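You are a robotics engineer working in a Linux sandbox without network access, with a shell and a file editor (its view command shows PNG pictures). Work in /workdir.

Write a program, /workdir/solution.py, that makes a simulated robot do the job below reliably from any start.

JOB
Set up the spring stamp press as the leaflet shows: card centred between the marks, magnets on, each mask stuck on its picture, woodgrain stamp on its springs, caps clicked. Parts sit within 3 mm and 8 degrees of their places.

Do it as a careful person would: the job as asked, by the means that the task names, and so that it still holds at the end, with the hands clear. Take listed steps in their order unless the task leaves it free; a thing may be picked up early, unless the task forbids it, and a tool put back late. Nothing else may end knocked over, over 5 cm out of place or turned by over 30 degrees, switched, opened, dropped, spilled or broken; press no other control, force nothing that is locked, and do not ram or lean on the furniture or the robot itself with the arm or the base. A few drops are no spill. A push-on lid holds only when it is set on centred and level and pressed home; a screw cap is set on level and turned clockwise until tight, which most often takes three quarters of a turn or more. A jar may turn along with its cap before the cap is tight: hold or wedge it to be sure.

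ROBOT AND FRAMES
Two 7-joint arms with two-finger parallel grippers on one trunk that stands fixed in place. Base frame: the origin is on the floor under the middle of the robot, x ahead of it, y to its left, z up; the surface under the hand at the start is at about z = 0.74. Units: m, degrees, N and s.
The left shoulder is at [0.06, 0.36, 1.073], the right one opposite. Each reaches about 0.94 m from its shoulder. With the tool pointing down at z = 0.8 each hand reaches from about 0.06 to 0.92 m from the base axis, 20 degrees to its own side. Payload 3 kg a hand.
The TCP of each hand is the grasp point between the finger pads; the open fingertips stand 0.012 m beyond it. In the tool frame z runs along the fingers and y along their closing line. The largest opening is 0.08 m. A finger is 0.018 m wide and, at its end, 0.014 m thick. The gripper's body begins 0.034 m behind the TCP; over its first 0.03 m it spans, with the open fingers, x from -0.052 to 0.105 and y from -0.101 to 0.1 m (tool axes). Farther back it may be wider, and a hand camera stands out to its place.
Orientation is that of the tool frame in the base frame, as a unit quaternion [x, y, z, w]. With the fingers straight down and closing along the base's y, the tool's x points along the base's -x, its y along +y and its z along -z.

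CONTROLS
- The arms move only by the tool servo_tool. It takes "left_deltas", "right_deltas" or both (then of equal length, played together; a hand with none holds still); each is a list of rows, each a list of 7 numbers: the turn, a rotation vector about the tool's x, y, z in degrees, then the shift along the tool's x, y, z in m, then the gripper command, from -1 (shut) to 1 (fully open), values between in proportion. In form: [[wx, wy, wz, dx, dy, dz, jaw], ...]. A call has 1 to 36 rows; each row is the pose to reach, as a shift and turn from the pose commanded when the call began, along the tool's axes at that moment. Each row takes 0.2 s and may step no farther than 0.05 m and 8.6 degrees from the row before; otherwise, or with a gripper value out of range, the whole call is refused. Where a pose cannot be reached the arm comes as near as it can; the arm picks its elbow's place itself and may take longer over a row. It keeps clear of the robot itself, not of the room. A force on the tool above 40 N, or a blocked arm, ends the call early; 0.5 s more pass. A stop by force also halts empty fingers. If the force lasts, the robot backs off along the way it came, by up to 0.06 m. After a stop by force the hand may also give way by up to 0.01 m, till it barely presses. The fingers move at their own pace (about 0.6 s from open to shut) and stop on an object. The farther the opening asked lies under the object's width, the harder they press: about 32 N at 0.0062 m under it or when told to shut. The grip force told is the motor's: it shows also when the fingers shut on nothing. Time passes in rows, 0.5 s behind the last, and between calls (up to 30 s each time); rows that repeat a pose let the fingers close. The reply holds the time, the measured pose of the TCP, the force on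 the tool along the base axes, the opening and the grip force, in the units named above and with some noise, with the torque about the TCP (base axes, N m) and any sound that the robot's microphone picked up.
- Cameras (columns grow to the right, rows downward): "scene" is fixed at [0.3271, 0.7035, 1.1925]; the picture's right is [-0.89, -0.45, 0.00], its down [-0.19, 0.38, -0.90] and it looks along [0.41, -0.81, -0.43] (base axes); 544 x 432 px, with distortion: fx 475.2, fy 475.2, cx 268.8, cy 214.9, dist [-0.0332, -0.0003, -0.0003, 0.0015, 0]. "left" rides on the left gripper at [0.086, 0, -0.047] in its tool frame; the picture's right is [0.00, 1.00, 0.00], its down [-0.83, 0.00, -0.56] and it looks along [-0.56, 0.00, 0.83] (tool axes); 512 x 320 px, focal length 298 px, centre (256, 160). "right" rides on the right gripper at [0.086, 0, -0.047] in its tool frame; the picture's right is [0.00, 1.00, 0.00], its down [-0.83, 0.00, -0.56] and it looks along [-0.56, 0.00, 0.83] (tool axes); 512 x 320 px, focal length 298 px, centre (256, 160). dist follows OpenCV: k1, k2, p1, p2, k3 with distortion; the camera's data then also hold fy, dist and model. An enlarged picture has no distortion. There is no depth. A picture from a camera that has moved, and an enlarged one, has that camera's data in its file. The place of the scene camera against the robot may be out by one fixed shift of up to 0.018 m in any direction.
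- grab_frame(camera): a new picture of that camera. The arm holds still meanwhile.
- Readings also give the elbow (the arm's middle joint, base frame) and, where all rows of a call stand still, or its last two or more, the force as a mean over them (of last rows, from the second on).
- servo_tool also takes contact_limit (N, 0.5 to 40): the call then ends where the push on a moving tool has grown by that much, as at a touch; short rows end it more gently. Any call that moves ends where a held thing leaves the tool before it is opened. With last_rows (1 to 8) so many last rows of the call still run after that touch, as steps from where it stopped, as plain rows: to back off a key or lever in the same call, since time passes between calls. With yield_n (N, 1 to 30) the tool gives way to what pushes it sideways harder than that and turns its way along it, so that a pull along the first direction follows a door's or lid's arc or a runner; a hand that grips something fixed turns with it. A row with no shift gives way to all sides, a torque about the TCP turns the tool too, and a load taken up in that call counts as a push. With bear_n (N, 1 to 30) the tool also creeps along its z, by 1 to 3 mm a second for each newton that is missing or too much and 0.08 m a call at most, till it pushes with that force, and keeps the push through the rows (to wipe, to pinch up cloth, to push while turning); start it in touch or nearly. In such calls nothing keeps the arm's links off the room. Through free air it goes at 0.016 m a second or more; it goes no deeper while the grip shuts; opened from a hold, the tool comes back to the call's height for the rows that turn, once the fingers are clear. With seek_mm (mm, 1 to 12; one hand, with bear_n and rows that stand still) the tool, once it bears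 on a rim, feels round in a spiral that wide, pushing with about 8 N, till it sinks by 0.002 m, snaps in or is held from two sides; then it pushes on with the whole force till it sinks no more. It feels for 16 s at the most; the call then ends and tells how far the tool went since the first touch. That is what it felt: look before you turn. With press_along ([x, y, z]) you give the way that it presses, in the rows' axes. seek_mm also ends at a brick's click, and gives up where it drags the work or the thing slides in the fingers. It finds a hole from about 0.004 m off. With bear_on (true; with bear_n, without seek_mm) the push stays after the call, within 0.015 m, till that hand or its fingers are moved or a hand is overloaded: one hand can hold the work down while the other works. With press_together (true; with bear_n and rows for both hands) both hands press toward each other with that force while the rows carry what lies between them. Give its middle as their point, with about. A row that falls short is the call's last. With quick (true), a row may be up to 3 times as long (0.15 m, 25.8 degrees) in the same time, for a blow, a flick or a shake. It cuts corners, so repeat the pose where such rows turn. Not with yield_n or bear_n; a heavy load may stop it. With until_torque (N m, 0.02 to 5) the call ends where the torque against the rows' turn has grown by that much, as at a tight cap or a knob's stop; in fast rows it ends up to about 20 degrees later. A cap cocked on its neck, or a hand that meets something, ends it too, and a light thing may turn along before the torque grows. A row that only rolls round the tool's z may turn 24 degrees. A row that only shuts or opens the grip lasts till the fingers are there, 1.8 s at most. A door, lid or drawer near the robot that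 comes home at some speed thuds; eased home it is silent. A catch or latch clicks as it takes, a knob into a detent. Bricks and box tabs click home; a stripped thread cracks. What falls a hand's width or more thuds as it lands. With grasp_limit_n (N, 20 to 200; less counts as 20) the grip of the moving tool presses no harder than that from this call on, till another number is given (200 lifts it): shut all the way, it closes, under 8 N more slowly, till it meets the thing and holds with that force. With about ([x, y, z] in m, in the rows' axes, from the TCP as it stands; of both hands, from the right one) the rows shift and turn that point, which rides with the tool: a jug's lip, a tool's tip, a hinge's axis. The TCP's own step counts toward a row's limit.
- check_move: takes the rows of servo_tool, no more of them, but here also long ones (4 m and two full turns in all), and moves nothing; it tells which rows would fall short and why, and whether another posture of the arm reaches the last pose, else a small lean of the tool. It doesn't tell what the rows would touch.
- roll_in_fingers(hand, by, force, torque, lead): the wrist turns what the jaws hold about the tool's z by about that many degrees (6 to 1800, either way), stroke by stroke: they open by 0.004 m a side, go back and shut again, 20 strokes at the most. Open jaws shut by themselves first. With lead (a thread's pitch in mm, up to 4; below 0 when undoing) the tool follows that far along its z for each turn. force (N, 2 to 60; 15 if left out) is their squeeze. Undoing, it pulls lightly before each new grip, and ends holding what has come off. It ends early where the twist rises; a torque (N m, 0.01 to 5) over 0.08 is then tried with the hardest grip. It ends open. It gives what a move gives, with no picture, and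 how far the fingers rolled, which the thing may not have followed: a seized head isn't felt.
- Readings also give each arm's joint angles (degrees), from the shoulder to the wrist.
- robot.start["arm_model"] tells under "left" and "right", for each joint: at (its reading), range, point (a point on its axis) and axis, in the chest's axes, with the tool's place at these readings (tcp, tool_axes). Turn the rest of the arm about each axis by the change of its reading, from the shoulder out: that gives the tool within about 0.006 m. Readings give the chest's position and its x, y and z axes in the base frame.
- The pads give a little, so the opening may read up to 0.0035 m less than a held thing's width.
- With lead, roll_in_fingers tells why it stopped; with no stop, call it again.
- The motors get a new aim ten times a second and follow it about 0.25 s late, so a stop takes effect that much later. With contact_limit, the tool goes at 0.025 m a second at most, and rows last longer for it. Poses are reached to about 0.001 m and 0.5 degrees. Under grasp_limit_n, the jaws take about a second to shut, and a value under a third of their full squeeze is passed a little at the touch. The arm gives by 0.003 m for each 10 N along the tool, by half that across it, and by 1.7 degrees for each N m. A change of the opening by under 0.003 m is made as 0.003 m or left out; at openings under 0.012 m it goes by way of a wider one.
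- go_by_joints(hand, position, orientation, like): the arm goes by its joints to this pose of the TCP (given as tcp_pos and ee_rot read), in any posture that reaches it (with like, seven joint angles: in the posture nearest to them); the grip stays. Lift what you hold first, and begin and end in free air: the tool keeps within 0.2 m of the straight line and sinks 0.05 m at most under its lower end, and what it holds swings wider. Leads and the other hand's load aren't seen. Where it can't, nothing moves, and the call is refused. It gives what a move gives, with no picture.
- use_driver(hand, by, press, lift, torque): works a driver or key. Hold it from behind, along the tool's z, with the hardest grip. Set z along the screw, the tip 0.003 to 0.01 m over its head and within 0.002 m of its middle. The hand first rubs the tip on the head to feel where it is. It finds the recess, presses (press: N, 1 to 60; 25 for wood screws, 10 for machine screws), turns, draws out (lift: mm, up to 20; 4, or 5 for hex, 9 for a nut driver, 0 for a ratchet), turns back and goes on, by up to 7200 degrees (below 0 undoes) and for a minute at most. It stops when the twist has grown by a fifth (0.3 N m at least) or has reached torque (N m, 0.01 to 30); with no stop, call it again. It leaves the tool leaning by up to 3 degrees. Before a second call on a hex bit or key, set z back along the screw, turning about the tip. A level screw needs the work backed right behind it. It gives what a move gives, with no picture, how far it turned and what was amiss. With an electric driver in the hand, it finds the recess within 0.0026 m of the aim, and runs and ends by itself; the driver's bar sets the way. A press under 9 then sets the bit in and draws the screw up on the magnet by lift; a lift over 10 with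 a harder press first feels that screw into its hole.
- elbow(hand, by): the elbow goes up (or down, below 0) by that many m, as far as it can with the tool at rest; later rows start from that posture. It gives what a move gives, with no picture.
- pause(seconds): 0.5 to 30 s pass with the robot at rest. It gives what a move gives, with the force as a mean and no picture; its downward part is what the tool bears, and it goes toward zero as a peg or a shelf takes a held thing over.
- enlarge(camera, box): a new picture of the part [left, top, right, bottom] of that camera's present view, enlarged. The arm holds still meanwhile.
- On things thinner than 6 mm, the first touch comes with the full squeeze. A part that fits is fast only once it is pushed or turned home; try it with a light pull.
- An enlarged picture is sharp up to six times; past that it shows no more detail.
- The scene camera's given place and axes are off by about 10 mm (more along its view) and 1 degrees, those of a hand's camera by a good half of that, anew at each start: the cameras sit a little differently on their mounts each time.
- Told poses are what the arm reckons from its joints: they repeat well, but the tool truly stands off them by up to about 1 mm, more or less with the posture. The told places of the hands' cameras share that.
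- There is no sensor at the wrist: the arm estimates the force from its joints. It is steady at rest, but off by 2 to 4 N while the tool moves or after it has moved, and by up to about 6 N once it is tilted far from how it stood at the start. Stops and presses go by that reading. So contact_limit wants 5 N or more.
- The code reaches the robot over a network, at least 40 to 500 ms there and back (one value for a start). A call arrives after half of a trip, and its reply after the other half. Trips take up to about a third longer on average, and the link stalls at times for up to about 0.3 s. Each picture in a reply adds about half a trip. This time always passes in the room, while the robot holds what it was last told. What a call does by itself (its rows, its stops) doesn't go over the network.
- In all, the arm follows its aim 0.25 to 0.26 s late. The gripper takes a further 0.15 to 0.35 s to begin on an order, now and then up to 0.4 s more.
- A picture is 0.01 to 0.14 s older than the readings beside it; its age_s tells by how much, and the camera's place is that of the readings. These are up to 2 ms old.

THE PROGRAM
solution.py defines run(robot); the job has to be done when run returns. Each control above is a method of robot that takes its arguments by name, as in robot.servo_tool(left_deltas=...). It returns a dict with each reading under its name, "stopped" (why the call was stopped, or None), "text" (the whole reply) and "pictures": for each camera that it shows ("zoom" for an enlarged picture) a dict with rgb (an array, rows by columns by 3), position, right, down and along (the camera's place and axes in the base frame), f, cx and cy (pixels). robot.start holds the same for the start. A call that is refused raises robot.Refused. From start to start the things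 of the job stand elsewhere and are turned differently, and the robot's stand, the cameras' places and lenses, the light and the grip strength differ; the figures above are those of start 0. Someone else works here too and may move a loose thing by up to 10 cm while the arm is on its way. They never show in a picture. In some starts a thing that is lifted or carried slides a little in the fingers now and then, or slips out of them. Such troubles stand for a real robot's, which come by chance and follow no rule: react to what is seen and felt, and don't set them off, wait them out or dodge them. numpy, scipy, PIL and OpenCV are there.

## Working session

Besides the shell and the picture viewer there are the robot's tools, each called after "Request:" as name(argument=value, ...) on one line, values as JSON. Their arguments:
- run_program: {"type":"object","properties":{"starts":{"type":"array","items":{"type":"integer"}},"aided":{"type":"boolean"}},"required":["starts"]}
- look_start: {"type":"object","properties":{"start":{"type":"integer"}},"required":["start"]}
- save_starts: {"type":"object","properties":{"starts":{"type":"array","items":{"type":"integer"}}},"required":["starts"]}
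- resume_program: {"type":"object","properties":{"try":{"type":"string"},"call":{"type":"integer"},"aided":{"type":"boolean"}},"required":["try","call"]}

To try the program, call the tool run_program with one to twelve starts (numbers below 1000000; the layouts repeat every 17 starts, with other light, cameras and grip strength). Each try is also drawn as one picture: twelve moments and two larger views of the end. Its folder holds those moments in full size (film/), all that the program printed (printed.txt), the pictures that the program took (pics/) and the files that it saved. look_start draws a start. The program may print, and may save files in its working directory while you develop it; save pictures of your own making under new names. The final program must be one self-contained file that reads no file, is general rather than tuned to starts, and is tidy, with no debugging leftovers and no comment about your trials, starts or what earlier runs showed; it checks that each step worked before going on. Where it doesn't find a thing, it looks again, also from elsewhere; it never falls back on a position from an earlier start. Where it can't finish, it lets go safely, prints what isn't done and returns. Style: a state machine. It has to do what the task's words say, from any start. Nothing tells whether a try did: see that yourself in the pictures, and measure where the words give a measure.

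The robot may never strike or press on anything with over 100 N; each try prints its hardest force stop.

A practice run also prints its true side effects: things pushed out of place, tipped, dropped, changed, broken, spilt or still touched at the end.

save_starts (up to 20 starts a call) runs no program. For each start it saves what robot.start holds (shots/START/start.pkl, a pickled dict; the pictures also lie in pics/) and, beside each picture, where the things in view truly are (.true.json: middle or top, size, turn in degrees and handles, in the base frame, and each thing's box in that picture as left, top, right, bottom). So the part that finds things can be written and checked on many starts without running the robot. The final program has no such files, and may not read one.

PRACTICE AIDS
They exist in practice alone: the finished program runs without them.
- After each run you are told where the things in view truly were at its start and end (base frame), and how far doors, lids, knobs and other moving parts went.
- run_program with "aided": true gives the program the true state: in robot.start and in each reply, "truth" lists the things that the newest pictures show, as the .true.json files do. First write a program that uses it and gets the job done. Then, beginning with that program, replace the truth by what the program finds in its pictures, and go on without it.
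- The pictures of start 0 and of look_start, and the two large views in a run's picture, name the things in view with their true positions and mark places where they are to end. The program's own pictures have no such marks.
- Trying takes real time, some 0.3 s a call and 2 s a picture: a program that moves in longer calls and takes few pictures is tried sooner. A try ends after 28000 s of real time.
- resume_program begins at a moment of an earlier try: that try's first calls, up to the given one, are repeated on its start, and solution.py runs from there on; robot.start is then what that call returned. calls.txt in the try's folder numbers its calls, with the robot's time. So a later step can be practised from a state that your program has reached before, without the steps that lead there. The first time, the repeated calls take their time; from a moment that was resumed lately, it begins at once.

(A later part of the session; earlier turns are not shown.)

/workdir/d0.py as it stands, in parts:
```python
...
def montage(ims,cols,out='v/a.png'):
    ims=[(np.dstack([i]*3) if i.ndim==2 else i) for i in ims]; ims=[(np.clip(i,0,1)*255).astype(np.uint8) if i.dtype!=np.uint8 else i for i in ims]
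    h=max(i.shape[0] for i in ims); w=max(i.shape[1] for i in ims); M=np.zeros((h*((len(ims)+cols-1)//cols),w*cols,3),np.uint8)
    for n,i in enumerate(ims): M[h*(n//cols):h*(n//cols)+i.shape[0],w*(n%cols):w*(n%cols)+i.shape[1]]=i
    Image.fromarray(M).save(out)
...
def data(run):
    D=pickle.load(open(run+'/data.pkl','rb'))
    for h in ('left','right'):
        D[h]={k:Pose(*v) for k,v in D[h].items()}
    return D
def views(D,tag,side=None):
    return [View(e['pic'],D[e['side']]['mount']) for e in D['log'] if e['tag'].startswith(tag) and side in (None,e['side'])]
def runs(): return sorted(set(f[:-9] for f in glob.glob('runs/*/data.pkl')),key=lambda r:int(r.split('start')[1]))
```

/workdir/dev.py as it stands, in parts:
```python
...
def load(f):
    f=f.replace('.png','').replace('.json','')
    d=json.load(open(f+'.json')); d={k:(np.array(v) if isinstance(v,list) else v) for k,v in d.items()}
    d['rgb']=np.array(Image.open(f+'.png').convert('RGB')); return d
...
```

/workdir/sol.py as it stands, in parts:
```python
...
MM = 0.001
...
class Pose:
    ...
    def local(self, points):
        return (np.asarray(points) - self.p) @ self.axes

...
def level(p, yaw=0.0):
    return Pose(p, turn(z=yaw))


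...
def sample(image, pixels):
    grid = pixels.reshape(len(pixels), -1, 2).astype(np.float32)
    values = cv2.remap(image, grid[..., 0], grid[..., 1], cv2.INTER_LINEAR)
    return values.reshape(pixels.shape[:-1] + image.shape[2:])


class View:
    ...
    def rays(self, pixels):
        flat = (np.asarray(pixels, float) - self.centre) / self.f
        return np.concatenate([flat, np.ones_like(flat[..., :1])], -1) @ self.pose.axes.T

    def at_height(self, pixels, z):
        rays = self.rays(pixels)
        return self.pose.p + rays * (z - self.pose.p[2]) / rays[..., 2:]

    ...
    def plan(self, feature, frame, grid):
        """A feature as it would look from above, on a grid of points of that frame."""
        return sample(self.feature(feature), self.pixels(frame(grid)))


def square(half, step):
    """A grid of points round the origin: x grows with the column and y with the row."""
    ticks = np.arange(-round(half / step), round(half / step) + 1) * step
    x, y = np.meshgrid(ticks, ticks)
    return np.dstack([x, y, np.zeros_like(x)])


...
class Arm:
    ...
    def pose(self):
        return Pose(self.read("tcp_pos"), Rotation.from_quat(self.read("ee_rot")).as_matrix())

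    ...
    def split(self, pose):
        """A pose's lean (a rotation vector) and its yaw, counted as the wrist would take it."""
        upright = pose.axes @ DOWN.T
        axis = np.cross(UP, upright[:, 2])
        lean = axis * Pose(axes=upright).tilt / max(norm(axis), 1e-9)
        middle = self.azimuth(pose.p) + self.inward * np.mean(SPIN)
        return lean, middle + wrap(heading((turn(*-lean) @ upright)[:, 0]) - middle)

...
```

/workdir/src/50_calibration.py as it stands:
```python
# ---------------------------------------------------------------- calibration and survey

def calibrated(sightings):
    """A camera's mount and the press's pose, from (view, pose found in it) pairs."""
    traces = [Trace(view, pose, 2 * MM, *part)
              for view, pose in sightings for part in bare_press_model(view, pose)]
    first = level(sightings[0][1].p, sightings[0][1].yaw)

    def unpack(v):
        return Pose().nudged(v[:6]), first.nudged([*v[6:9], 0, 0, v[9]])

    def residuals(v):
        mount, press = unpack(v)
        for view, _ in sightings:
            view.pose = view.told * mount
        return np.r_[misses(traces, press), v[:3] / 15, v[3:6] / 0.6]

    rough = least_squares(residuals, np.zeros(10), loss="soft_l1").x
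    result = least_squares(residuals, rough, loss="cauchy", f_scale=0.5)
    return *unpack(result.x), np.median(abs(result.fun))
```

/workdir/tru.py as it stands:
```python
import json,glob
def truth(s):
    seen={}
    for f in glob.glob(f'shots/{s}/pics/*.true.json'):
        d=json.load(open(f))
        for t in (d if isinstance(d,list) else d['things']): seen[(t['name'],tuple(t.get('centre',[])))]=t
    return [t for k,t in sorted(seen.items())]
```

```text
truly, at the start (base frame, m): spring stamp press middle [0.665, 0.039, 0.773], turned -89.0 degrees; stamped card panel middle [0.656, 0.213, 0.764], turned -105.0 degrees; blue maple mask middle [0.825, 0.207, 0.756], turned -109.0 degrees; blue birch mask middle [0.846, 0.318, 0.755], turned -145.0 degrees; blue beech mask middle [0.822, 0.255, 0.756], turned -79.0 degrees; blue large acorn mask middle [0.77, 0.282, 0.756], turned -104.0 degrees; blue small acorn mask middle [0.769, 0.222, 0.756], turned -79.0 degrees; woodgrain stamp bar middle [0.718, -0.165, 0.766], turned 88.0 degrees; coil spring middle [0.803, -0.24, 0.764], turned -58.0 degrees; red knob magnet middle [0.71, -0.297, 0.758], turned -58.0 degrees; coil spring middle [0.832, -0.285, 0.764], turned -58.0 degrees; red knob magnet middle [0.738, -0.343, 0.758], turned -58.0 degrees; yellow post cap middle [0.756, -0.269, 0.757], turned -58.0 degrees; yellow post cap middle [0.785, -0.314, 0.757], turned -58.0 degrees; stamp rest middle [0.659, -0.116, 0.75], turned -91.0 degrees; peg board middle [0.771, -0.291, 0.75], turned -58.0 degrees
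truly, at the end (base frame, m): spring stamp press middle [0.665, 0.039, 0.773], turned -89.0 degrees; stamped card panel middle [0.656, 0.213, 0.764], turned -105.0 degrees; blue maple mask middle [0.825, 0.207, 0.756], turned -109.0 degrees; blue birch mask middle [0.846, 0.318, 0.755], turned -145.0 degrees; blue beech mask middle [0.822, 0.255, 0.756], turned -79.0 degrees; blue large acorn mask middle [0.77, 0.282, 0.756], turned -104.0 degrees; blue small acorn mask middle [0.769, 0.222, 0.756], turned -79.0 degrees; woodgrain stamp bar middle [0.718, -0.165, 0.766], turned 88.0 degrees; coil spring middle [0.803, -0.24, 0.764], turned -58.0 degrees; red knob magnet middle [0.71, -0.297, 0.758], turned -58.0 degrees; coil spring middle [0.832, -0.285, 0.764], turned -58.0 degrees; red knob magnet middle [0.738, -0.343, 0.758], turned -58.0 degrees; yellow post cap middle [0.756, -0.269, 0.757], turned -58.0 degrees; yellow post cap middle [0.785, -0.314, 0.757], turned -58.0 degrees; acorn cut-out middle [0.705, 0.392, 0.769], turned -90.0 degrees; small slotted holder middle [0.705, 0.432, 0.747], turned -90.0 degrees
left first (667.7 41.2 754.4 | -89.2 t0.1)
   (664.9 42.7 754.6 | -89.2 t0.3) [28.7, 31.0, 3.8, 98.4, -2.6, 51.0, 76.2] -75
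   (666.9 40.2 753.1 | -89.1 t0.3) [-6.1, 32.2, 24.9, 104.1, 14.7, 52.1, -21.6] 6
   (667.0 41.2 754.4 | -89.3 t0.4) [19.0, 49.4, 14.2, 64.1, -9.9, 87.9, 4.6] 0
   (667.9 40.9 754.4 | -89.1 t0.2) [11.7, 18.4, 14.8, 129.1, -12.3, 18.4, 8.8] 0
   (667.4 41.5 755.4 | -89.2 t0.3) [35.0, 30.1, 5.0, 102.5, -32.6, 57.4, 32.0] -6
   (666.4 37.9 754.0 | -89.2 t0.0) [2.3, 35.2, 24.4, 95.4, -17.3, 53.3, -74.5] 85
left mount [-1.7415 -0.5944 -2.0044] [ 0.0142 -0.058  -0.2943] (665.0 40.2 755.6 | -89.0 t0.0) 0.12253876412446284
right first (665.4 38.1 762.4 | -89.5 t0.3)
   (663.6 38.7 762.1 | -89.5 t0.3) [35.3, 36.7, 2.6, 87.6, -1.9, 55.7, 75.1] -74
   (662.9 41.4 761.8 | -89.3 t0.4) [41.4, 35.5, 4.0, 92.3, -31.1, 61.5, 28.6] -6
   (666.3 39.5 762.5 | -89.5 t0.5) [26.5, 49.8, 11.3, 61.9, -8.2, 83.9, 3.5] 0
   (663.0 38.0 762.0 | -89.5 t0.3) [21.5, 22.2, 11.5, 120.6, -10.6, 23.2, 7.6] 0
   (666.1 36.1 761.8 | -89.6 t0.2) [1.9, 37.8, 24.3, 93.5, 12.1, 56.8, -18.0] 5
   (664.9 39.7 763.1 | -89.5 t0.3) [8.8, 42.0, 26.5, 83.4, -20.4, 59.3, -73.9] 85
right mount [-0.9791 -3.2438  5.9957] [ 0.1833  0.4473 -0.182 ] (664.0 39.5 755.3 | -89.1 t0.0) 0.12025812573757952
{'name': 'woodgrain stamp bar', 'centre': [0.718, -0.165, 0.766], 'size': [0.052, 0.228, 0.038], 'yaw': 88.0, 'tilt': 20, 'foot_top_z': [0.739, 0.793]}

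start 12: the program ran to its end; ended at 108 s after 73 calls; force stops 0; side effects: none; picture: runs/010_start12/film.png
truly, at the start (base frame, m): spring stamp press middle [0.661, 0.013, 0.773], turned -90.0 degrees; stamped card panel middle [0.54, 0.236, 0.764], turned -104.0 degrees; blue maple mask middle [0.768, 0.208, 0.756], turned -114.0 degrees; blue birch mask middle [0.779, 0.303, 0.756], turned -69.0 degrees; blue beech mask middle [0.769, 0.256, 0.756], turned -84.0 degrees; blue large acorn mask middle [0.719, 0.287, 0.756], turned -109.0 degrees; blue small acorn mask middle [0.713, 0.227, 0.756], turned -84.0 degrees; woodgrain stamp bar middle [0.555, -0.136, 0.776], turned -86.0 degrees; coil spring middle [0.588, -0.231, 0.764], turned -75.0 degrees; red knob magnet middle [0.481, -0.259, 0.758], turned -75.0 degrees; coil spring middle [0.602, -0.283, 0.764], turned -75.0 degrees; red knob magnet middle [0.495, -0.311, 0.758], turned -75.0 degrees; yellow post cap middle [0.546, -0.227, 0.757], turned 58.0 degrees; yellow post cap middle [0.549, -0.297, 0.757], turned -75.0 degrees; acorn cut-out middle [0.655, 0.392, 0.769], turned -90.0 degrees; stamp rest middle [0.555, -0.136, 0.75], turned -86.0 degrees
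truly, at the end (base frame, m): spring stamp press middle [0.661, 0.013, 0.773], turned -90.0 degrees; stamped card panel middle [0.54, 0.236, 0.764], turned -104.0 degrees; blue maple mask middle [0.768, 0.208, 0.756], turned -114.0 degrees; blue birch mask middle [0.779, 0.303, 0.756], turned -69.0 degrees; blue beech mask middle [0.769, 0.256, 0.756], turned -84.0 degrees; blue large acorn mask middle [0.719, 0.287, 0.756], turned -109.0 degrees; blue small acorn mask middle [0.713, 0.227, 0.756], turned -84.0 degrees; woodgrain stamp bar middle [0.555, -0.136, 0.776], turned -86.0 degrees; coil spring middle [0.588, -0.231, 0.764], turned -75.0 degrees; red knob magnet middle [0.481, -0.259, 0.758], turned -75.0 degrees; coil spring middle [0.602, -0.283, 0.764], turned -75.0 degrees; red knob magnet middle [0.495, -0.311, 0.758], turned -75.0 degrees; yellow post cap middle [0.546, -0.227, 0.757], turned 58.0 degrees; yellow post cap middle [0.549, -0.297, 0.757], turned -75.0 degrees; peg board middle [0.542, -0.271, 0.75], turned -75.0 degrees; toadstool cut-out middle [0.655, 0.468, 0.771], turned -90.0 degrees
left first (657.6 13.5 752.3 | -90.2 t0.9)
   (660.7 10.5 752.4 | -90.3 t0.6) [30.5, 31.8, 4.6, 97.6, -3.3, 50.8, 76.3] -74
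   (657.7 10.8 753.2 | -90.4 t0.6) [-4.7, 33.5, 26.2, 102.9, 13.5, 52.3, -20.4] 6
   (657.0 12.8 753.7 | -90.4 t0.9) [21.3, 50.9, 14.9, 61.7, -10.9, 88.7, 5.1] 0
   (659.4 11.8 751.5 | -90.1 t0.6) [12.9, 19.5, 16.1, 128.1, -13.1, 18.6, 9.2] 0
   (659.0 13.7 751.9 | -90.0 t0.7) [36.8, 31.0, 5.7, 101.5, -33.3, 57.9, 31.8] -6
   (659.5 14.8 752.3 | -90.3 t0.7) [4.0, 36.0, 25.4, 94.8, -18.3, 53.1, -73.8] 85
left mount [ 3.285   1.1939 -1.9674] [-0.5021 -0.367  -0.1924] (660.5 12.9 756.0 | -90.3 t0.0) 0.1254527311037063
right first (656.2 9.3 756.0 | -90.7 t0.4)
   (656.8 16.2 755.9 | -90.7 t0.5) [35.0, 33.2, 1.3, 94.4, -1.1, 52.5, 75.1] -74
   (655.5 11.4 755.7 | -90.6 t0.5) [40.7, 32.0, 3.0, 99.0, -31.0, 58.1, 30.2] -6
   (656.3 10.5 757.3 | -90.6 t0.8) [26.7, 54.0, 9.5, 54.9, -7.2, 91.9, 2.9] 0
   (655.0 11.0 754.3 | -90.7 t0.3) [20.9, 19.8, 10.3, 125.8, -8.7, 19.9, 6.1] 0
   (655.2 9.6 755.4 | -90.7 t0.6) [0.3, 34.2, 23.2, 99.7, 14.2, 54.4, -20.6] 6
   (661.3 7.4 755.6 | -90.7 t0.4) [6.1, 37.8, 25.7, 91.2, -18.4, 55.2, -74.0] 84
right mount [-3.4539  3.3076  4.5948] [ 0.0682  0.6339 -0.7803] (660.2 12.5 753.5 | -89.6 t0.0) 0.1936452355884423
{'name': 'woodgrain stamp bar', 'centre': [0.555, -0.136, 0.776], 'size': [0.052, 0.228, 0.038], 'yaw': -86.0, 'tilt': 0, 'foot_top_z': [0.757, 0.795]}

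start 13: the program ran to its end; ended at 120 s after 73 calls; force stops 0; side effects: none; picture: runs/010_start13/film.png
truly, at the start (base frame, m): spring stamp press middle [0.757, 0.022, 0.773], turned -83.0 degrees; stamped card panel middle [0.609, 0.216, 0.764], turned -100.0 degrees; blue maple mask middle [0.858, 0.189, 0.756], turned -101.0 degrees; blue birch mask middle [0.847, 0.285, 0.756], turned -56.0 degrees; blue beech mask middle [0.848, 0.236, 0.756], turned -71.0 degrees; blue large acorn mask middle [0.792, 0.256, 0.756], turned -96.0 degrees; blue small acorn mask middle [0.804, 0.206, 0.755], turned -154.0 degrees; woodgrain stamp bar middle [0.742, -0.147, 0.776], turned -91.0 degrees; coil spring middle [0.765, -0.25, 0.764], turned -100.0 degrees; red knob magnet middle [0.657, -0.231, 0.758], turned -100.0 degrees; coil spring middle [0.774, -0.292, 0.764], turned -160.0 degrees; red knob magnet middle [0.641, -0.269, 0.758], turned -76.0 degrees; yellow post cap middle [0.704, -0.228, 0.757], turned -2.0 degrees; yellow post cap middle [0.702, -0.294, 0.757], turned -100.0 degrees; peg board middle [0.707, -0.267, 0.75], turned -100.0 degrees; stamp rest middle [0.742, -0.147, 0.75], turned -91.0 degrees
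truly, at the end (base frame, m): spring stamp press middle [0.757, 0.022, 0.773], turned -83.0 degrees; stamped card panel middle [0.609, 0.216, 0.764], turned -100.0 degrees; blue maple mask middle [0.858, 0.189, 0.756], turned -101.0 degrees; blue birch mask middle [0.847, 0.285, 0.756], turned -56.0 degrees; blue beech mask middle [0.848, 0.236, 0.756], turned -71.0 degrees; blue large acorn mask middle [0.792, 0.256, 0.756], turned -96.0 degrees; blue small acorn mask middle [0.804, 0.206, 0.755], turned -154.0 degrees; woodgrain stamp bar middle [0.742, -0.147, 0.776], turned -91.0 degrees; coil spring middle [0.765, -0.25, 0.764], turned -100.0 degrees; red knob magnet middle [0.657, -0.231, 0.758], turned -100.0 degrees; coil spring middle [0.774, -0.292, 0.764], turned -160.0 degrees; red knob magnet middle [0.641, -0.269, 0.758], turned -76.0 degrees; yellow post cap middle [0.704, -0.228, 0.757], turned -2.0 degrees; yellow post cap middle [0.702, -0.294, 0.757], turned -100.0 degrees; acorn cut-out middle [0.635, 0.468, 0.769], turned -90.0 degrees; toadstool cut-out middle [0.705, 0.468, 0.771], turned -90.0 degrees
left first (754.6 28.6 741.0 | -82.5 t0.9)
   (752.1 25.2 742.6 | -82.6 t0.3) [28.7, 47.7, 1.1, 71.8, -1.4, 60.4, 74.8] -74
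   (752.5 21.5 741.7 | -82.8 t0.9) [-2.9, 48.1, 24.2, 79.4, 7.9, 60.2, -15.1] 5
   (753.7 28.6 742.8 | -82.5 t0.9) [18.4, 55.5, 12.9, 56.1, -10.5, 79.5, 3.9] 0
   (758.7 25.5 741.2 | -82.7 t0.8) [13.1, 31.2, 12.5, 110.1, -14.0, 25.1, 9.3] 0
   (758.1 31.9 745.1 | -82.3 t0.5) [35.5, 45.4, 1.0, 78.8, -28.2, 63.7, 25.3] -6
   (758.9 24.3 741.8 | -82.5 t1.0) [7.1, 52.6, 22.7, 66.8, -20.0, 64.3, -75.4] 84
left mount [ -2.6022   5.8977 -10.497 ] [-0.6479 -0.1534  0.1262] (755.3 23.9 755.8 | -82.6 t0.0) 0.21394855311501515
right first (760.7 25.7 748.6 | -83.1 t0.3)
   (761.2 19.3 748.0 | -83.1 t0.1) [32.0, 55.4, 1.0, 56.8, -1.2, 67.6, 74.1] -74
   (762.1 23.3 749.2 | -83.1 t0.2) [39.1, 51.8, 0.6, 66.3, -26.8, 69.3, 22.2] -5
   (760.5 25.4 748.0 | -83.1 t0.1) [22.7, 53.7, 10.7, 58.9, -8.9, 73.0, 3.3] 0
   (762.5 26.6 750.1 | -83.1 t0.0) [19.0, 34.3, 10.5, 102.9, -11.2, 28.7, 7.5] 0
   (759.5 28.4 749.7 | -83.0 t0.1) [3.3, 53.8, 23.3, 67.8, 6.6, 65.5, -13.7] 5
   (754.2 27.2 749.0 | -83.1 t0.2) [14.2, 62.0, 22.8, 48.1, -21.0, 73.1, -76.8] 84
right mount [-0.3955 -1.0119 -8.7264] [-0.0799 -0.0522 -0.0046] (756.4 22.6 755.5 | -83.1 t0.0) 0.10542009463976927
{'name': 'woodgrain stamp bar', 'centre': [0.742, -0.147, 0.776], 'size': [0.052, 0.228, 0.038], 'yaw': -91.0, 'tilt': 0, 'foot_top_z': [0.757, 0.795]}

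start 14: the program ran to its end; ended at 88 s after 73 calls; force stops 0; side effects: none; picture: runs/010_start14/film.png
truly, at the start (base frame, m): spring stamp press middle [0.636, -0.022, 0.773], turned -88.0 degrees; stamped card panel middle [0.507, 0.164, 0.764], turned -75.0 degrees; blue maple mask middle [0.795, 0.139, 0.756], turned -118.0 degrees; blue birch mask middle [0.808, 0.253, 0.755], turned -47.0 degrees; blue beech mask middle [0.8, 0.187, 0.756], turned -88.0 degrees; blue large acorn mask middle [0.753, 0.222, 0.756], turned -113.0 degrees; blue small acorn mask middle [0.742, 0.163, 0.756], turned -88.0 degrees; woodgrain stamp bar middle [0.737, -0.351, 0.76], turned -1.0 degrees; coil spring middle [0.671, -0.312, 0.764], turned -81.0 degrees; red knob magnet middle [0.563, -0.329, 0.758], turned -81.0 degrees; coil spring middle [0.68, -0.365, 0.764], turned -81.0 degrees; red knob magnet middle [0.571, -0.382, 0.758], turned -81.0 degrees; yellow post cap middle [0.617, -0.32, 0.757], turned -81.0 degrees; yellow post cap middle [0.625, -0.374, 0.757], turned -81.0 degrees; stamp rest middle [0.617, -0.221, 0.75], turned -81.0 degrees; peg board middle [0.621, -0.347, 0.75], turned -81.0 degrees
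truly, at the end (base frame, m): spring stamp press middle [0.636, -0.022, 0.773], turned -88.0 degrees; stamped card panel middle [0.507, 0.164, 0.764], turned -75.0 degrees; blue maple mask middle [0.795, 0.139, 0.756], turned -118.0 degrees; blue birch mask middle [0.808, 0.253, 0.755], turned -47.0 degrees; blue beech mask middle [0.8, 0.187, 0.756], turned -88.0 degrees; blue large acorn mask middle [0.753, 0.222, 0.756], turned -113.0 degrees; blue small acorn mask middle [0.742, 0.163, 0.756], turned -88.0 degrees; woodgrain stamp bar middle [0.737, -0.351, 0.76], turned -1.0 degrees; coil spring middle [0.671, -0.312, 0.764], turned -81.0 degrees; red knob magnet middle [0.563, -0.329, 0.758], turned -81.0 degrees; coil spring middle [0.68, -0.365, 0.764], turned -81.0 degrees; red knob magnet middle [0.571, -0.382, 0.758], turned -81.0 degrees; yellow post cap middle [0.617, -0.32, 0.757], turned -81.0 degrees; yellow post cap middle [0.625, -0.374, 0.757], turned -81.0 degrees; toadstool cut-out middle [0.655, 0.418, 0.771], turned -90.0 degrees; peg board middle [0.621, -0.347, 0.75], turned -81.0 degrees
left first (631.2 -25.8 765.7 | -88.3 t0.2)
   (637.7 -27.4 767.0 | -88.4 t0.3) [37.7, 30.5, 0.8, 97.5, -0.6, 52.1, 75.0] -75
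   (634.3 -21.3 767.8 | -88.3 t0.3) [5.8, 30.6, 18.8, 102.6, 18.7, 54.9, -23.6] 6
   (634.3 -27.1 767.1 | -88.2 t0.2) [28.3, 49.4, 9.6, 61.7, -6.7, 89.6, 3.3] 0
   (629.5 -23.2 764.9 | -88.4 t0.3) [23.3, 17.1, 10.3, 128.3, -8.2, 20.1, 5.9] 0
   (628.9 -28.2 763.0 | -88.2 t0.2) [44.5, 29.2, 1.4, 102.1, -29.8, 58.0, 29.8] -6
   (631.8 -17.8 766.4 | -88.3 t0.3) [11.8, 33.4, 20.7, 95.3, -14.0, 53.4, -76.2] 85
left mount [ 4.5335 -5.2913  9.9004] [-0.2313  0.2249 -0.0166] (636.0 -21.6 756.0 | -88.2 t0.0) 0.15743165115740454
right first (632.4 -17.0 749.8 | -88.4 t0.4)
   (639.6 -17.2 749.9 | -88.4 t0.5) [31.9, 28.1, 3.9, 103.9, -2.7, 48.3, 76.2] -75
   (634.6 -18.5 748.4 | -88.7 t0.4) [37.9, 27.5, 5.4, 107.3, -33.6, 55.4, 33.7] -6
   (631.8 -17.1 750.7 | -88.5 t0.5) [22.7, 44.6, 11.6, 72.8, -7.2, 83.4, 3.7] 0
   (634.4 -15.8 750.5 | -88.5 t0.5) [18.6, 16.2, 11.2, 132.9, -10.5, 16.3, 7.6] 0
   (632.1 -15.1 753.3 | -88.2 t0.5) [-3.8, 30.1, 25.1, 107.9, 15.5, 51.3, -22.7] 7
   (630.9 -22.9 750.7 | -88.5 t0.6) [2.3, 32.9, 27.2, 100.7, -18.5, 50.7, -73.3] 85
right mount [-5.494   0.2924 -4.1406] [-0.5089  0.0298 -0.0232] (635.8 -21.1 755.2 | -88.4 t0.0) 0.07387026751601974
{'name': 'woodgrain stamp bar', 'centre': [0.737, -0.351, 0.76], 'size': [0.052, 0.228, 0.038], 'yaw': -1.0, 'tilt': 1, 'foot_top_z': [0.739, 0.781]}

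start 15: the program ran to its end; ended at 94 s after 73 calls; force stops 0; side effects: none; picture: runs/010_start15/film.png
truly, at the start (base frame, m): spring stamp press middle [0.661, 0.035, 0.773], turned -85.0 degrees; stamped card panel middle [0.552, 0.235, 0.764], turned -90.0 degrees; blue maple mask middle [0.783, 0.191, 0.756], turned -112.0 degrees; blue birch mask middle [0.789, 0.287, 0.756], turned -67.0 degrees; blue beech mask middle [0.782, 0.239, 0.756], turned -82.0 degrees; blue large acorn mask middle [0.713, 0.255, 0.755], turned -41.0 degrees; blue small acorn mask middle [0.717, 0.195, 0.755], turned -170.0 degrees; woodgrain stamp bar middle [0.662, -0.149, 0.776], turned -92.0 degrees; coil spring middle [0.686, -0.243, 0.764], turned -95.0 degrees; red knob magnet middle [0.576, -0.234, 0.758], turned -95.0 degrees; coil spring middle [0.682, -0.296, 0.764], turned -95.0 degrees; red knob magnet middle [0.593, -0.281, 0.758], turned 34.0 degrees; yellow post cap middle [0.618, -0.238, 0.757], turned -82.0 degrees; yellow post cap middle [0.627, -0.292, 0.757], turned -95.0 degrees; peg board middle [0.629, -0.265, 0.75], turned -95.0 degrees; stamp rest middle [0.662, -0.149, 0.75], turned -92.0 degrees
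truly, at the end (base frame, m): spring stamp press middle [0.661, 0.035, 0.773], turned -85.0 degrees; stamped card panel middle [0.552, 0.235, 0.764], turned -90.0 degrees; blue maple mask middle [0.783, 0.191, 0.756], turned -112.0 degrees; blue birch mask middle [0.789, 0.287, 0.756], turned -67.0 degrees; blue beech mask middle [0.782, 0.239, 0.756], turned -82.0 degrees; blue large acorn mask middle [0.713, 0.255, 0.755], turned -41.0 degrees; blue small acorn mask middle [0.717, 0.195, 0.755], turned -170.0 degrees; woodgrain stamp bar middle [0.662, -0.149, 0.776], turned -92.0 degrees; coil spring middle [0.686, -0.243, 0.764], turned -95.0 degrees; red knob magnet middle [0.576, -0.234, 0.758], turned -95.0 degrees; coil spring middle [0.682, -0.296, 0.764], turned -95.0 degrees; red knob magnet middle [0.593, -0.281, 0.758], turned 34.0 degrees; yellow post cap middle [0.618, -0.238, 0.757], turned -82.0 degrees; yellow post cap middle [0.627, -0.292, 0.757], turned -95.0 degrees; acorn cut-out middle [0.655, 0.392, 0.769], turned -90.0 degrees; small slotted holder middle [0.655, 0.432, 0.747], turned -90.0 degrees
left first (672.6 34.6 750.5 | -85.1 t0.7)
   (664.7 45.0 749.4 | -85.2 t0.7) [30.5, 32.2, 2.1, 97.0, -1.2, 50.4, 75.1] -74
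   (669.8 32.7 748.0 | -84.7 t0.7) [-4.0, 33.4, 23.3, 101.9, 14.6, 52.9, -21.2] 6
   (669.0 36.8 746.9 | -85.1 t0.9) [20.4, 51.9, 12.8, 60.1, -9.0, 89.0, 4.1] 0
   (672.5 35.0 751.9 | -85.1 t0.7) [14.1, 19.9, 12.8, 127.4, -12.8, 18.4, 8.8] 1
   (672.5 37.3 751.8 | -85.4 t0.7) [36.7, 31.6, 3.1, 100.6, -30.9, 57.6, 30.8] -6
   (662.7 24.8 749.6 | -85.0 t0.9) [4.0, 36.3, 23.2, 93.8, -16.9, 53.2, -74.5] 85
left mount [ -4.4562  -0.5716 -10.1929] [ 0.8189 -0.1216  0.1283] (660.9 35.3 755.6 | -85.3 t0.0) 0.13168231422159388
right first (673.2 40.1 752.6 | -85.8 t1.0)
   (667.2 27.1 751.1 | -85.8 t1.0) [33.7, 39.2, 4.5, 84.7, -3.3, 56.5, 75.8] -74
   (672.0 38.3 752.8 | -85.4 t1.1) [40.0, 37.6, 5.4, 90.4, -32.1, 61.2, 29.3] -6
   (669.6 39.4 748.7 | -85.8 t0.8) [26.0, 53.2, 12.8, 57.6, -9.9, 85.3, 4.2] 0
   (671.6 39.9 753.9 | -85.7 t0.9) [19.5, 24.6, 13.2, 119.0, -12.8, 22.3, 8.9] 0
   (670.2 41.3 750.3 | -86.1 t0.5) [0.4, 40.7, 26.9, 91.3, 8.7, 56.7, -16.4] 6
   (659.2 48.0 751.8 | -85.8 t0.7) [7.5, 44.8, 28.7, 81.0, -22.7, 60.2, -72.6] 84
right mount [ 2.371  -2.5062 -9.668 ] [ 0.9883  0.207  -0.6366] (660.2 36.3 755.2 | -85.2 t0.0) 0.15316640566182954
{'name': 'woodgrain stamp bar', 'centre': [0.662, -0.149, 0.776], 'size': [0.052, 0.228, 0.038], 'yaw': -92.0, 'tilt': 0, 'foot_top_z': [0.757, 0.795]}
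```

```bash
cd /workdir
cat >> src/50_calibration.py <<'E'


def standing_points(views, table):
    """Points of whatever stands well above the table, by stereo from shifted views."""
    first = views[0]
    pixels = np.dstack(np.meshgrid(*map(np.arange, first.size))).astype(float)
    heights = first.pose.p[2] - 1 / np.linspace(1 / (first.pose.p[2] - table),
                                                1 / (first.pose.p[2] - table - 0.17), 64)
    textures = []
    for view in views:
        image = np.log(cv2.GaussianBlur(view.rgb, (0, 0), 0.8) + 0.08)
        textures.append(image - cv2.GaussianBlur(image, (0, 0), 4))
    costs = []
    for z in heights:
        points = first.at_height(pixels, z)
        apart = [abs(sample(texture, view.pixels(points)) - textures[0]).sum(2)
                 for view, texture in zip(views[1:], textures[1:])]
        costs.append(cv2.blur(sum(apart), (7, 7)))
    costs = np.array(costs)
    best = costs.argmin(0)
    rivals = np.where(abs(np.arange(len(heights))[:, None, None] - best) > 4, costs, np.inf)
    sure = (costs.min(0) + 0.01 < 0.65 * rivals.min(0)) & (heights[best] > table + 30 * MM)
    labels = np.where(sure, best, -50).astype(np.int16)
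    cv2.filterSpeckles(labels, -50, 60, 1)
    chosen = (labels >= 0) & (first.rays(pixels)[..., 2] < 0)
    points = first.at_height(pixels[chosen], heights[best[chosen], None])
    return np.unique(np.round(points / (6 * MM)), axis=0) * 6 * MM
E
./build; cat > t3.py <<'E'
from d0 import *
ims=[]
import sys
for r in [runs()[int(i)] for i in sys.argv[1:]]:
  D=data(r); im=None
  for h in ('left','right'):
    V=views(D,'survey',h); t=time.time(); P=standing_points(V,D[h]['press'].p[2]-.016); print(r,h,len(P),time.time()-t)
    fr=level((.75,0,.745),-90); g=square(.55,.0014)[::-1][200:-170]
    pl=V[0].plan('colour',fr,g); im=pl if im is None else np.where(g[...,:1]>0,pl,im)
    if h=='left': PP=P
    else: PP=np.r_[PP,P]
  im=(im*200).astype(np.uint8).copy()
  for p in PP[np.argsort(PP[:,2])]:
    q=fr.local(p); c=cv2.applyColorMap(np.uint8([[np.clip((p[2]-.74)/.17*255,0,255)]]),cv2.COLORMAP_JET)[0,0][::-1]
    cv2.circle(im,(int((q[0]+.55)/.0014),int((.55-q[1])/.0014)-200),2,c.tolist(),-1)
  ims.append(im)
montage(ims,2)
E
python3 t3.py 0 1 5 7 8 10
```

```text
runs/010_start0 left 4752 3.3906216621398926
runs/010_start0 right 2262 2.856717348098755
runs/010_start1 left 4322 2.7216904163360596
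runs/010_start1 right 2419 2.6879591941833496
runs/010_start7 left 3833 2.7763938903808594
runs/010_start7 right 3047 2.750464916229248
runs/010_start9 left 4016 2.799750804901123
runs/010_start9 right 2302 2.7731144428253174
runs/010_start10 left 4581 2.029013156890869
runs/010_start10 right 2178 2.7664573192596436
runs/010_start13 left 3382 2.720749616622925
runs/010_start13 right 2410 2.7321507930755615
```

View /workdir/v/a.png

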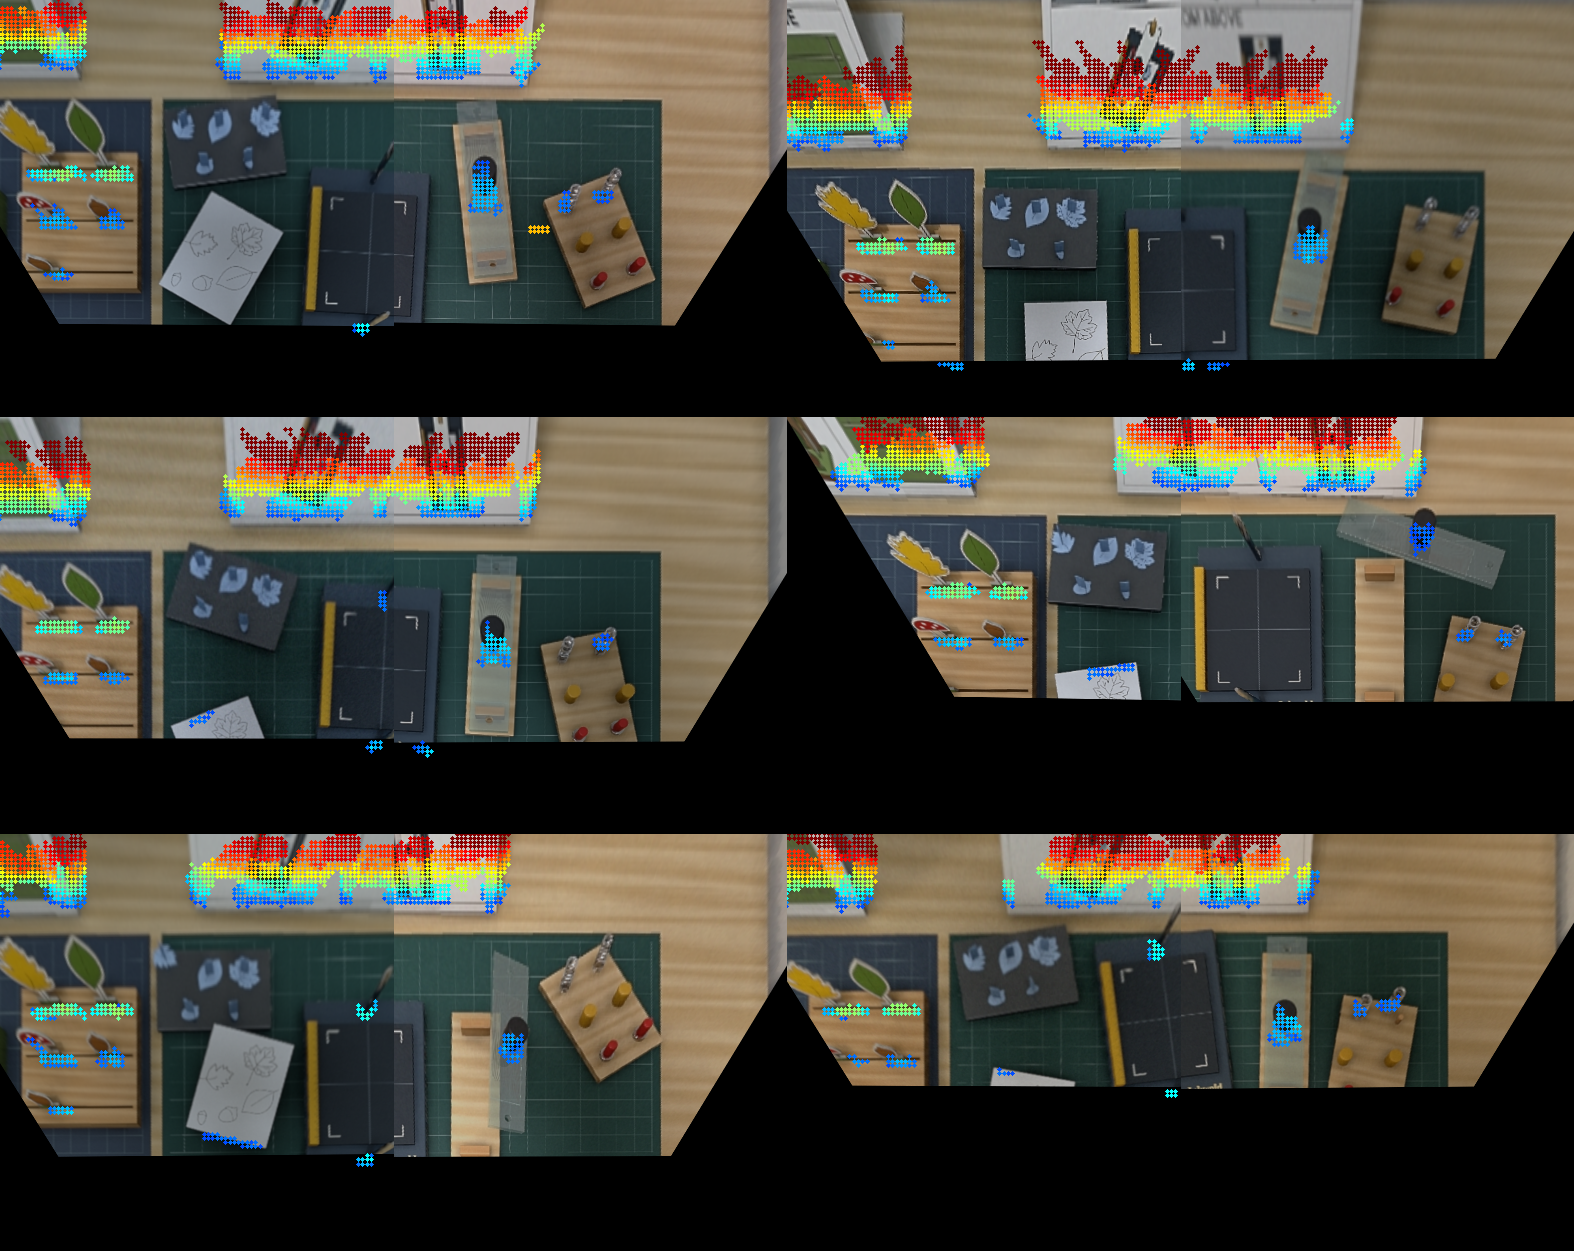

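```bash
cd /workdir; cat > t4.py <<'E'
from d0 import *
ims=[]
for r in runs():
  D=data(r); out=[]
  for h in ('left','right'):
    V=views(D,'cal',h); P=D[h]['press']; g=square(.02,.002)+[.025,.03,0]
    c=np.median([np.median(v.plan('colour',P,g),(0,1)) for v in V],0); out.append(np.r_[c/c[1],c[1]].round(2))
  t=D['truth']['stamped card panel'][0]; v=views(D,'card')[0]; c=np.median(v.plan('colour',level(t['centre'],t['yaw']),square(.04,.002)),(0,1))
  print(r[9:],*out,'card',(c*255).round())
  if len(ims)<36:
    M=views(D,'mask:'); C=views(D,'close')
    ims+=[cv2.resize(x.rgb[:,96:416],None,fx=.8,fy=.8,interpolation=cv2.INTER_AREA) for x in (M[len(ims)%5],M[(len(ims)+2)%5],C[0],C[1],C[2],C[4])] if int(r.split('start')[1]) in (0,1,2,7,12,13) else []
montage(ims,6)
E
python3 t4.py
```

```text
start0 [0.82 1.   1.2  0.22] [0.91 1.   1.18 0.17] card [213. 226. 241.]
start1 [0.84 1.   1.16 0.2 ] [0.84 1.   1.17 0.19] card [220. 225. 235.]
start2 [0.83 1.   1.24 0.19] [0.88 1.   1.19 0.19] card [232. 239. 253.]
start4 [0.84 1.   1.18 0.23] [0.82 1.   1.16 0.21] card [247. 252. 254.]
start6 [0.84 1.   1.16 0.23] [0.85 1.   1.16 0.21] card [215. 220. 229.]
start7 [0.81 1.   1.21 0.21] [0.85 1.   1.17 0.24] card [240. 249. 253.]
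start8 [0.85 1.   1.19 0.22] [0.86 1.   1.16 0.18] card [251. 253. 254.]
start9 [0.84 1.   1.16 0.14] [0.93 1.   1.1  0.22] card [229. 235. 245.]
start10 [0.83 1.   1.15 0.18] [0.91 1.   1.12 0.18] card [207. 217. 223.]
start12 [0.89 1.   1.14 0.2 ] [0.92 1.   1.08 0.23] card [208. 209. 218.]
start13 [0.89 1.   1.06 0.16] [0.94 1.   1.02 0.18] card [201. 201. 199.]
start14 [0.85 1.   1.12 0.21] [0.88 1.   1.08 0.2 ] card [209. 213. 217.]
start15 [0.87 1.   1.14 0.22] [0.9  1.   1.14 0.19] card [225. 229. 236.]
```

View /workdir/v/a.png

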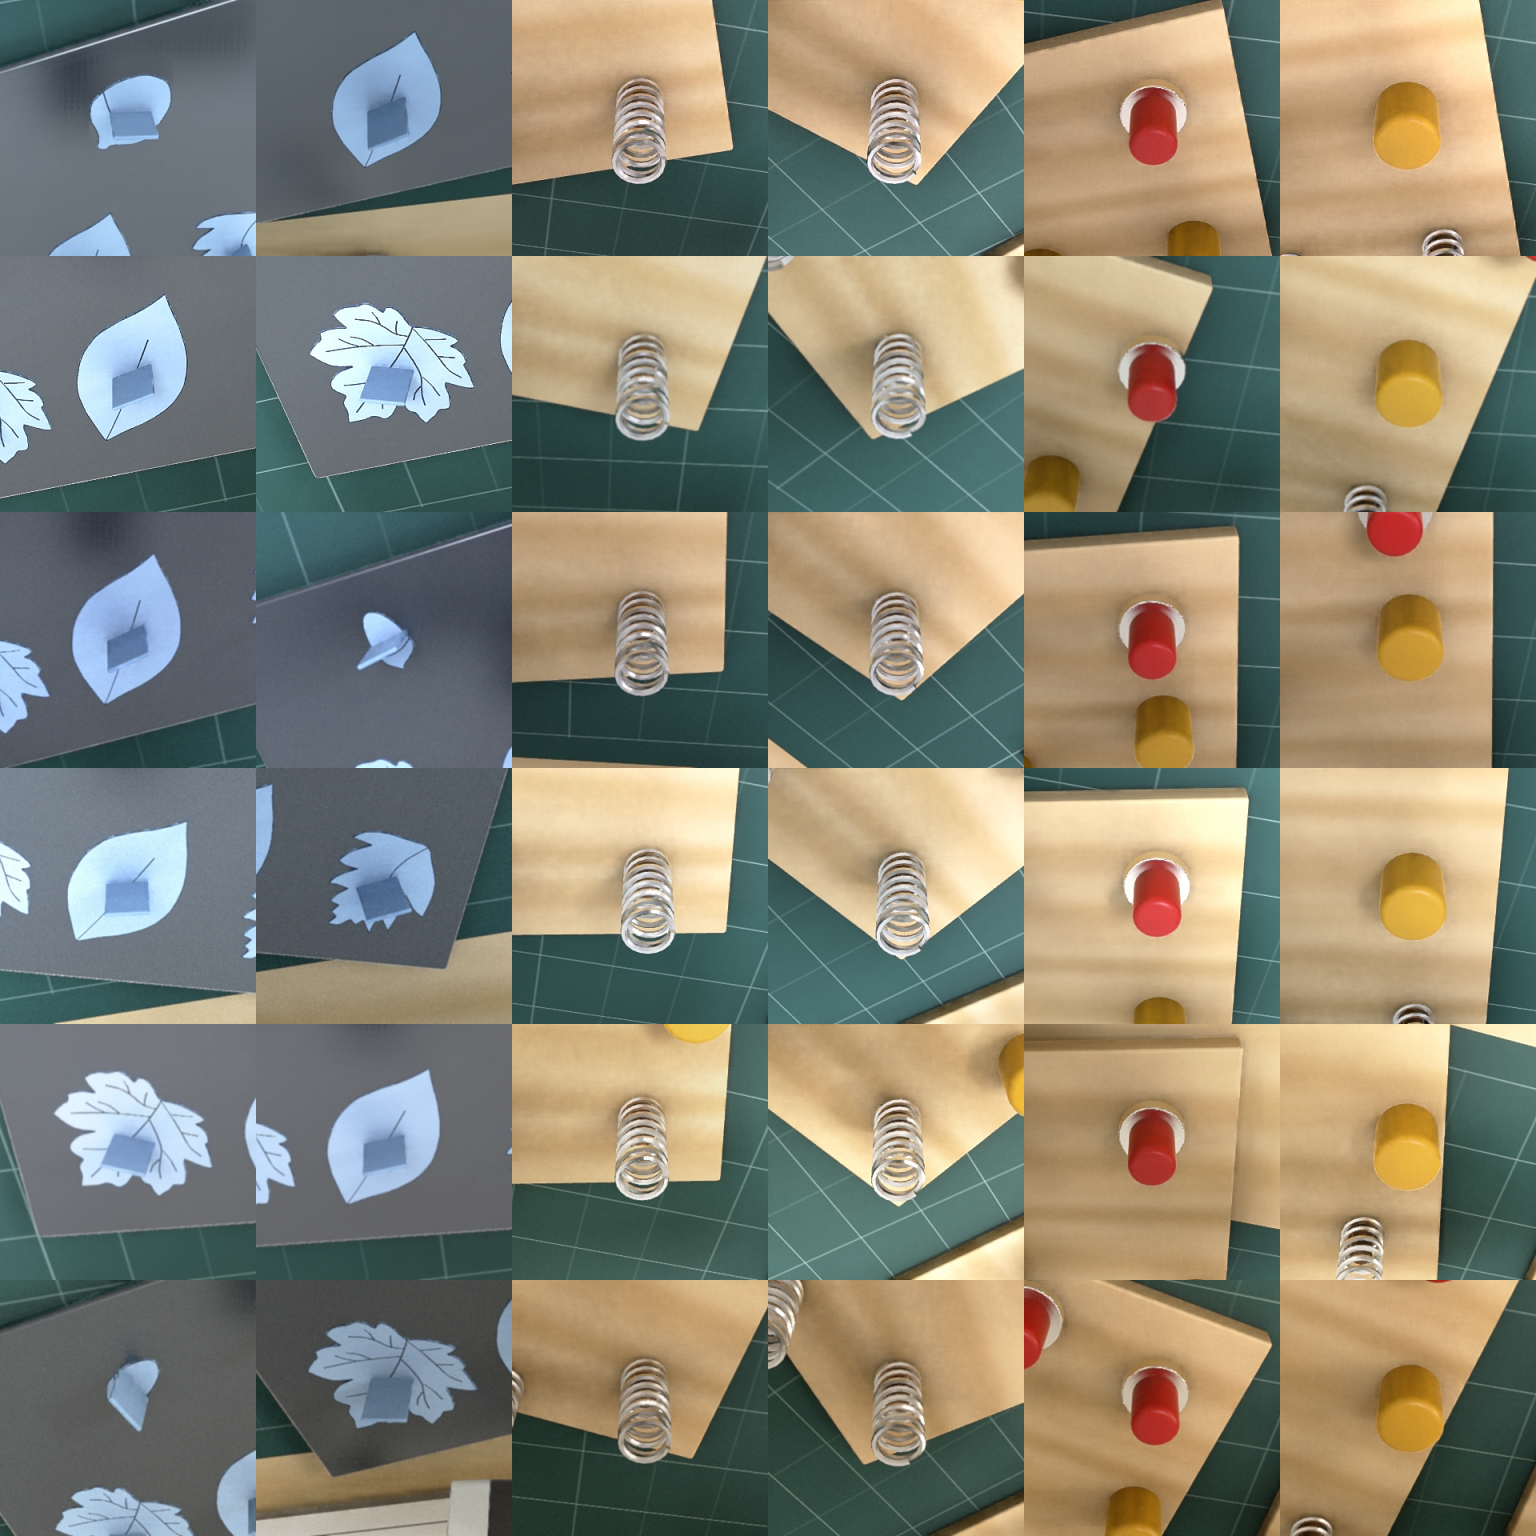

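```bash
cd /workdir; python3 - <<'E'
import pickle,numpy as np,cv2,textwrap
O=pickle.load(open('outl.pkl','rb'))
org={'maple':(17,40),'birch':(-29,4),'beech':(29,-14),'large':(-5,-40),'small':(-38,-53)}
for n in ('beech','birch','maple','small','large'):
    p=O[n]-org[n]; a=cv2.contourArea(p.astype(np.float32),True); print(n,len(p),a,np.round(p*10).astype(int).ravel().tolist())
import numpy as np
from PIL import Image
c=np.load('card.npy'); im=np.dstack([np.clip(c*220,0,255).astype(np.uint8)]*3).copy()
for n,p in O.items():
    cv2.polylines(im,[np.round(np.c_[p[:,0]*10+539.5,699.5-p[:,1]*10]).astype(np.int32)],True,(255,0,0),1)
    o=np.array(org[n]); cv2.rectangle(im,(int(o[0]*10+539.5-60),int(699.5-o[1]*10-8)),(int(o[0]*10+539.5+60),int(699.5-o[1]*10+8)),(0,0,255),1)
Image.fromarray(im[50:1370]).save('v/a.png')
E
```

```text
beech 20 976.3599781224135 [162, 186, 22, 172, -19, 164, -71, 142, -120, 100, -148, 52, -160, 22, -168, -12, -175, -92, -174, -184, -101, -167, -1, -157, 44, -146, 71, -132, 94, -117, 130, -80, 162, -22, 170, -2, 176, 34, 176, 92]
birch 50 681.3800068718191 [-100, 156, -134, 110, -154, 70, -162, 32, -167, -48, -164, -66, -146, -86, -56, -152, -14, -168, 6, -170, 28, -166, -10, -126, -7, -124, 49, -122, 72, -114, 84, -106, 75, -89, 48, -70, 45, -64, 49, -61, 74, -62, 102, -58, 128, -44, 94, -20, 86, -12, 86, -8, 121, 2, 140, 18, 123, 40, 146, 55, 140, 74, 165, 90, 138, 104, 124, 104, 103, 98, 91, 120, 68, 114, 65, 116, 60, 162, 39, 134, 18, 120, 13, 126, 8, 168, 5, 170, -39, 120, -61, 76, -68, 72, -71, 79, -81, 127, -96, 154]
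maple 71 1146.9149904257058 [122, 198, 82, 187, 52, 168, 27, 174, 12, 172, -8, 150, -24, 98, -28, 94, -34, 97, -34, 112, -41, 130, -54, 141, -72, 145, -104, 177, -130, 145, -142, 122, -154, 122, -168, 115, -168, 82, -152, 45, -152, 32, -158, 29, -214, 41, -234, 36, -216, -8, -200, -34, -204, -45, -202, -58, -180, -82, -164, -92, -164, -96, -178, -110, -172, -118, -122, -136, -88, -142, -58, -142, -46, -144, -8, -186, 11, -196, 24, -194, 30, -184, 37, -182, 62, -195, 87, -200, 112, -186, 138, -182, 158, -168, 168, -153, 137, -120, 142, -115, 166, -113, 201, -98, 205, -93, 202, -74, 222, -48, 235, -22, 211, -5, 182, 8, 146, 10, 128, 7, 125, 10, 128, 15, 150, 27, 171, 52, 175, 80, 162, 92, 137, 102, 132, 108, 138, 140, 126, 166, 125, 192]
small 17 151.24000083751983 [10, 94, 0, 83, -25, 72, -48, 54, -55, 44, -56, 24, -42, -30, -26, -68, -4, -89, 16, -95, 24, -92, 39, -79, 48, -61, 56, -14, 56, 10, 52, 41, 44, 60]
large 23 372.53999325990696 [92, 106, 74, 111, 60, 101, 48, 98, 6, 98, -22, 93, -42, 86, -60, 71, -66, 54, -90, 29, -112, -16, -114, -47, -112, -68, -96, -92, -70, -105, -42, -111, 5, -105, 50, -87, 92, -55, 110, -36, 116, -16, 112, 22, 92, 68]
```

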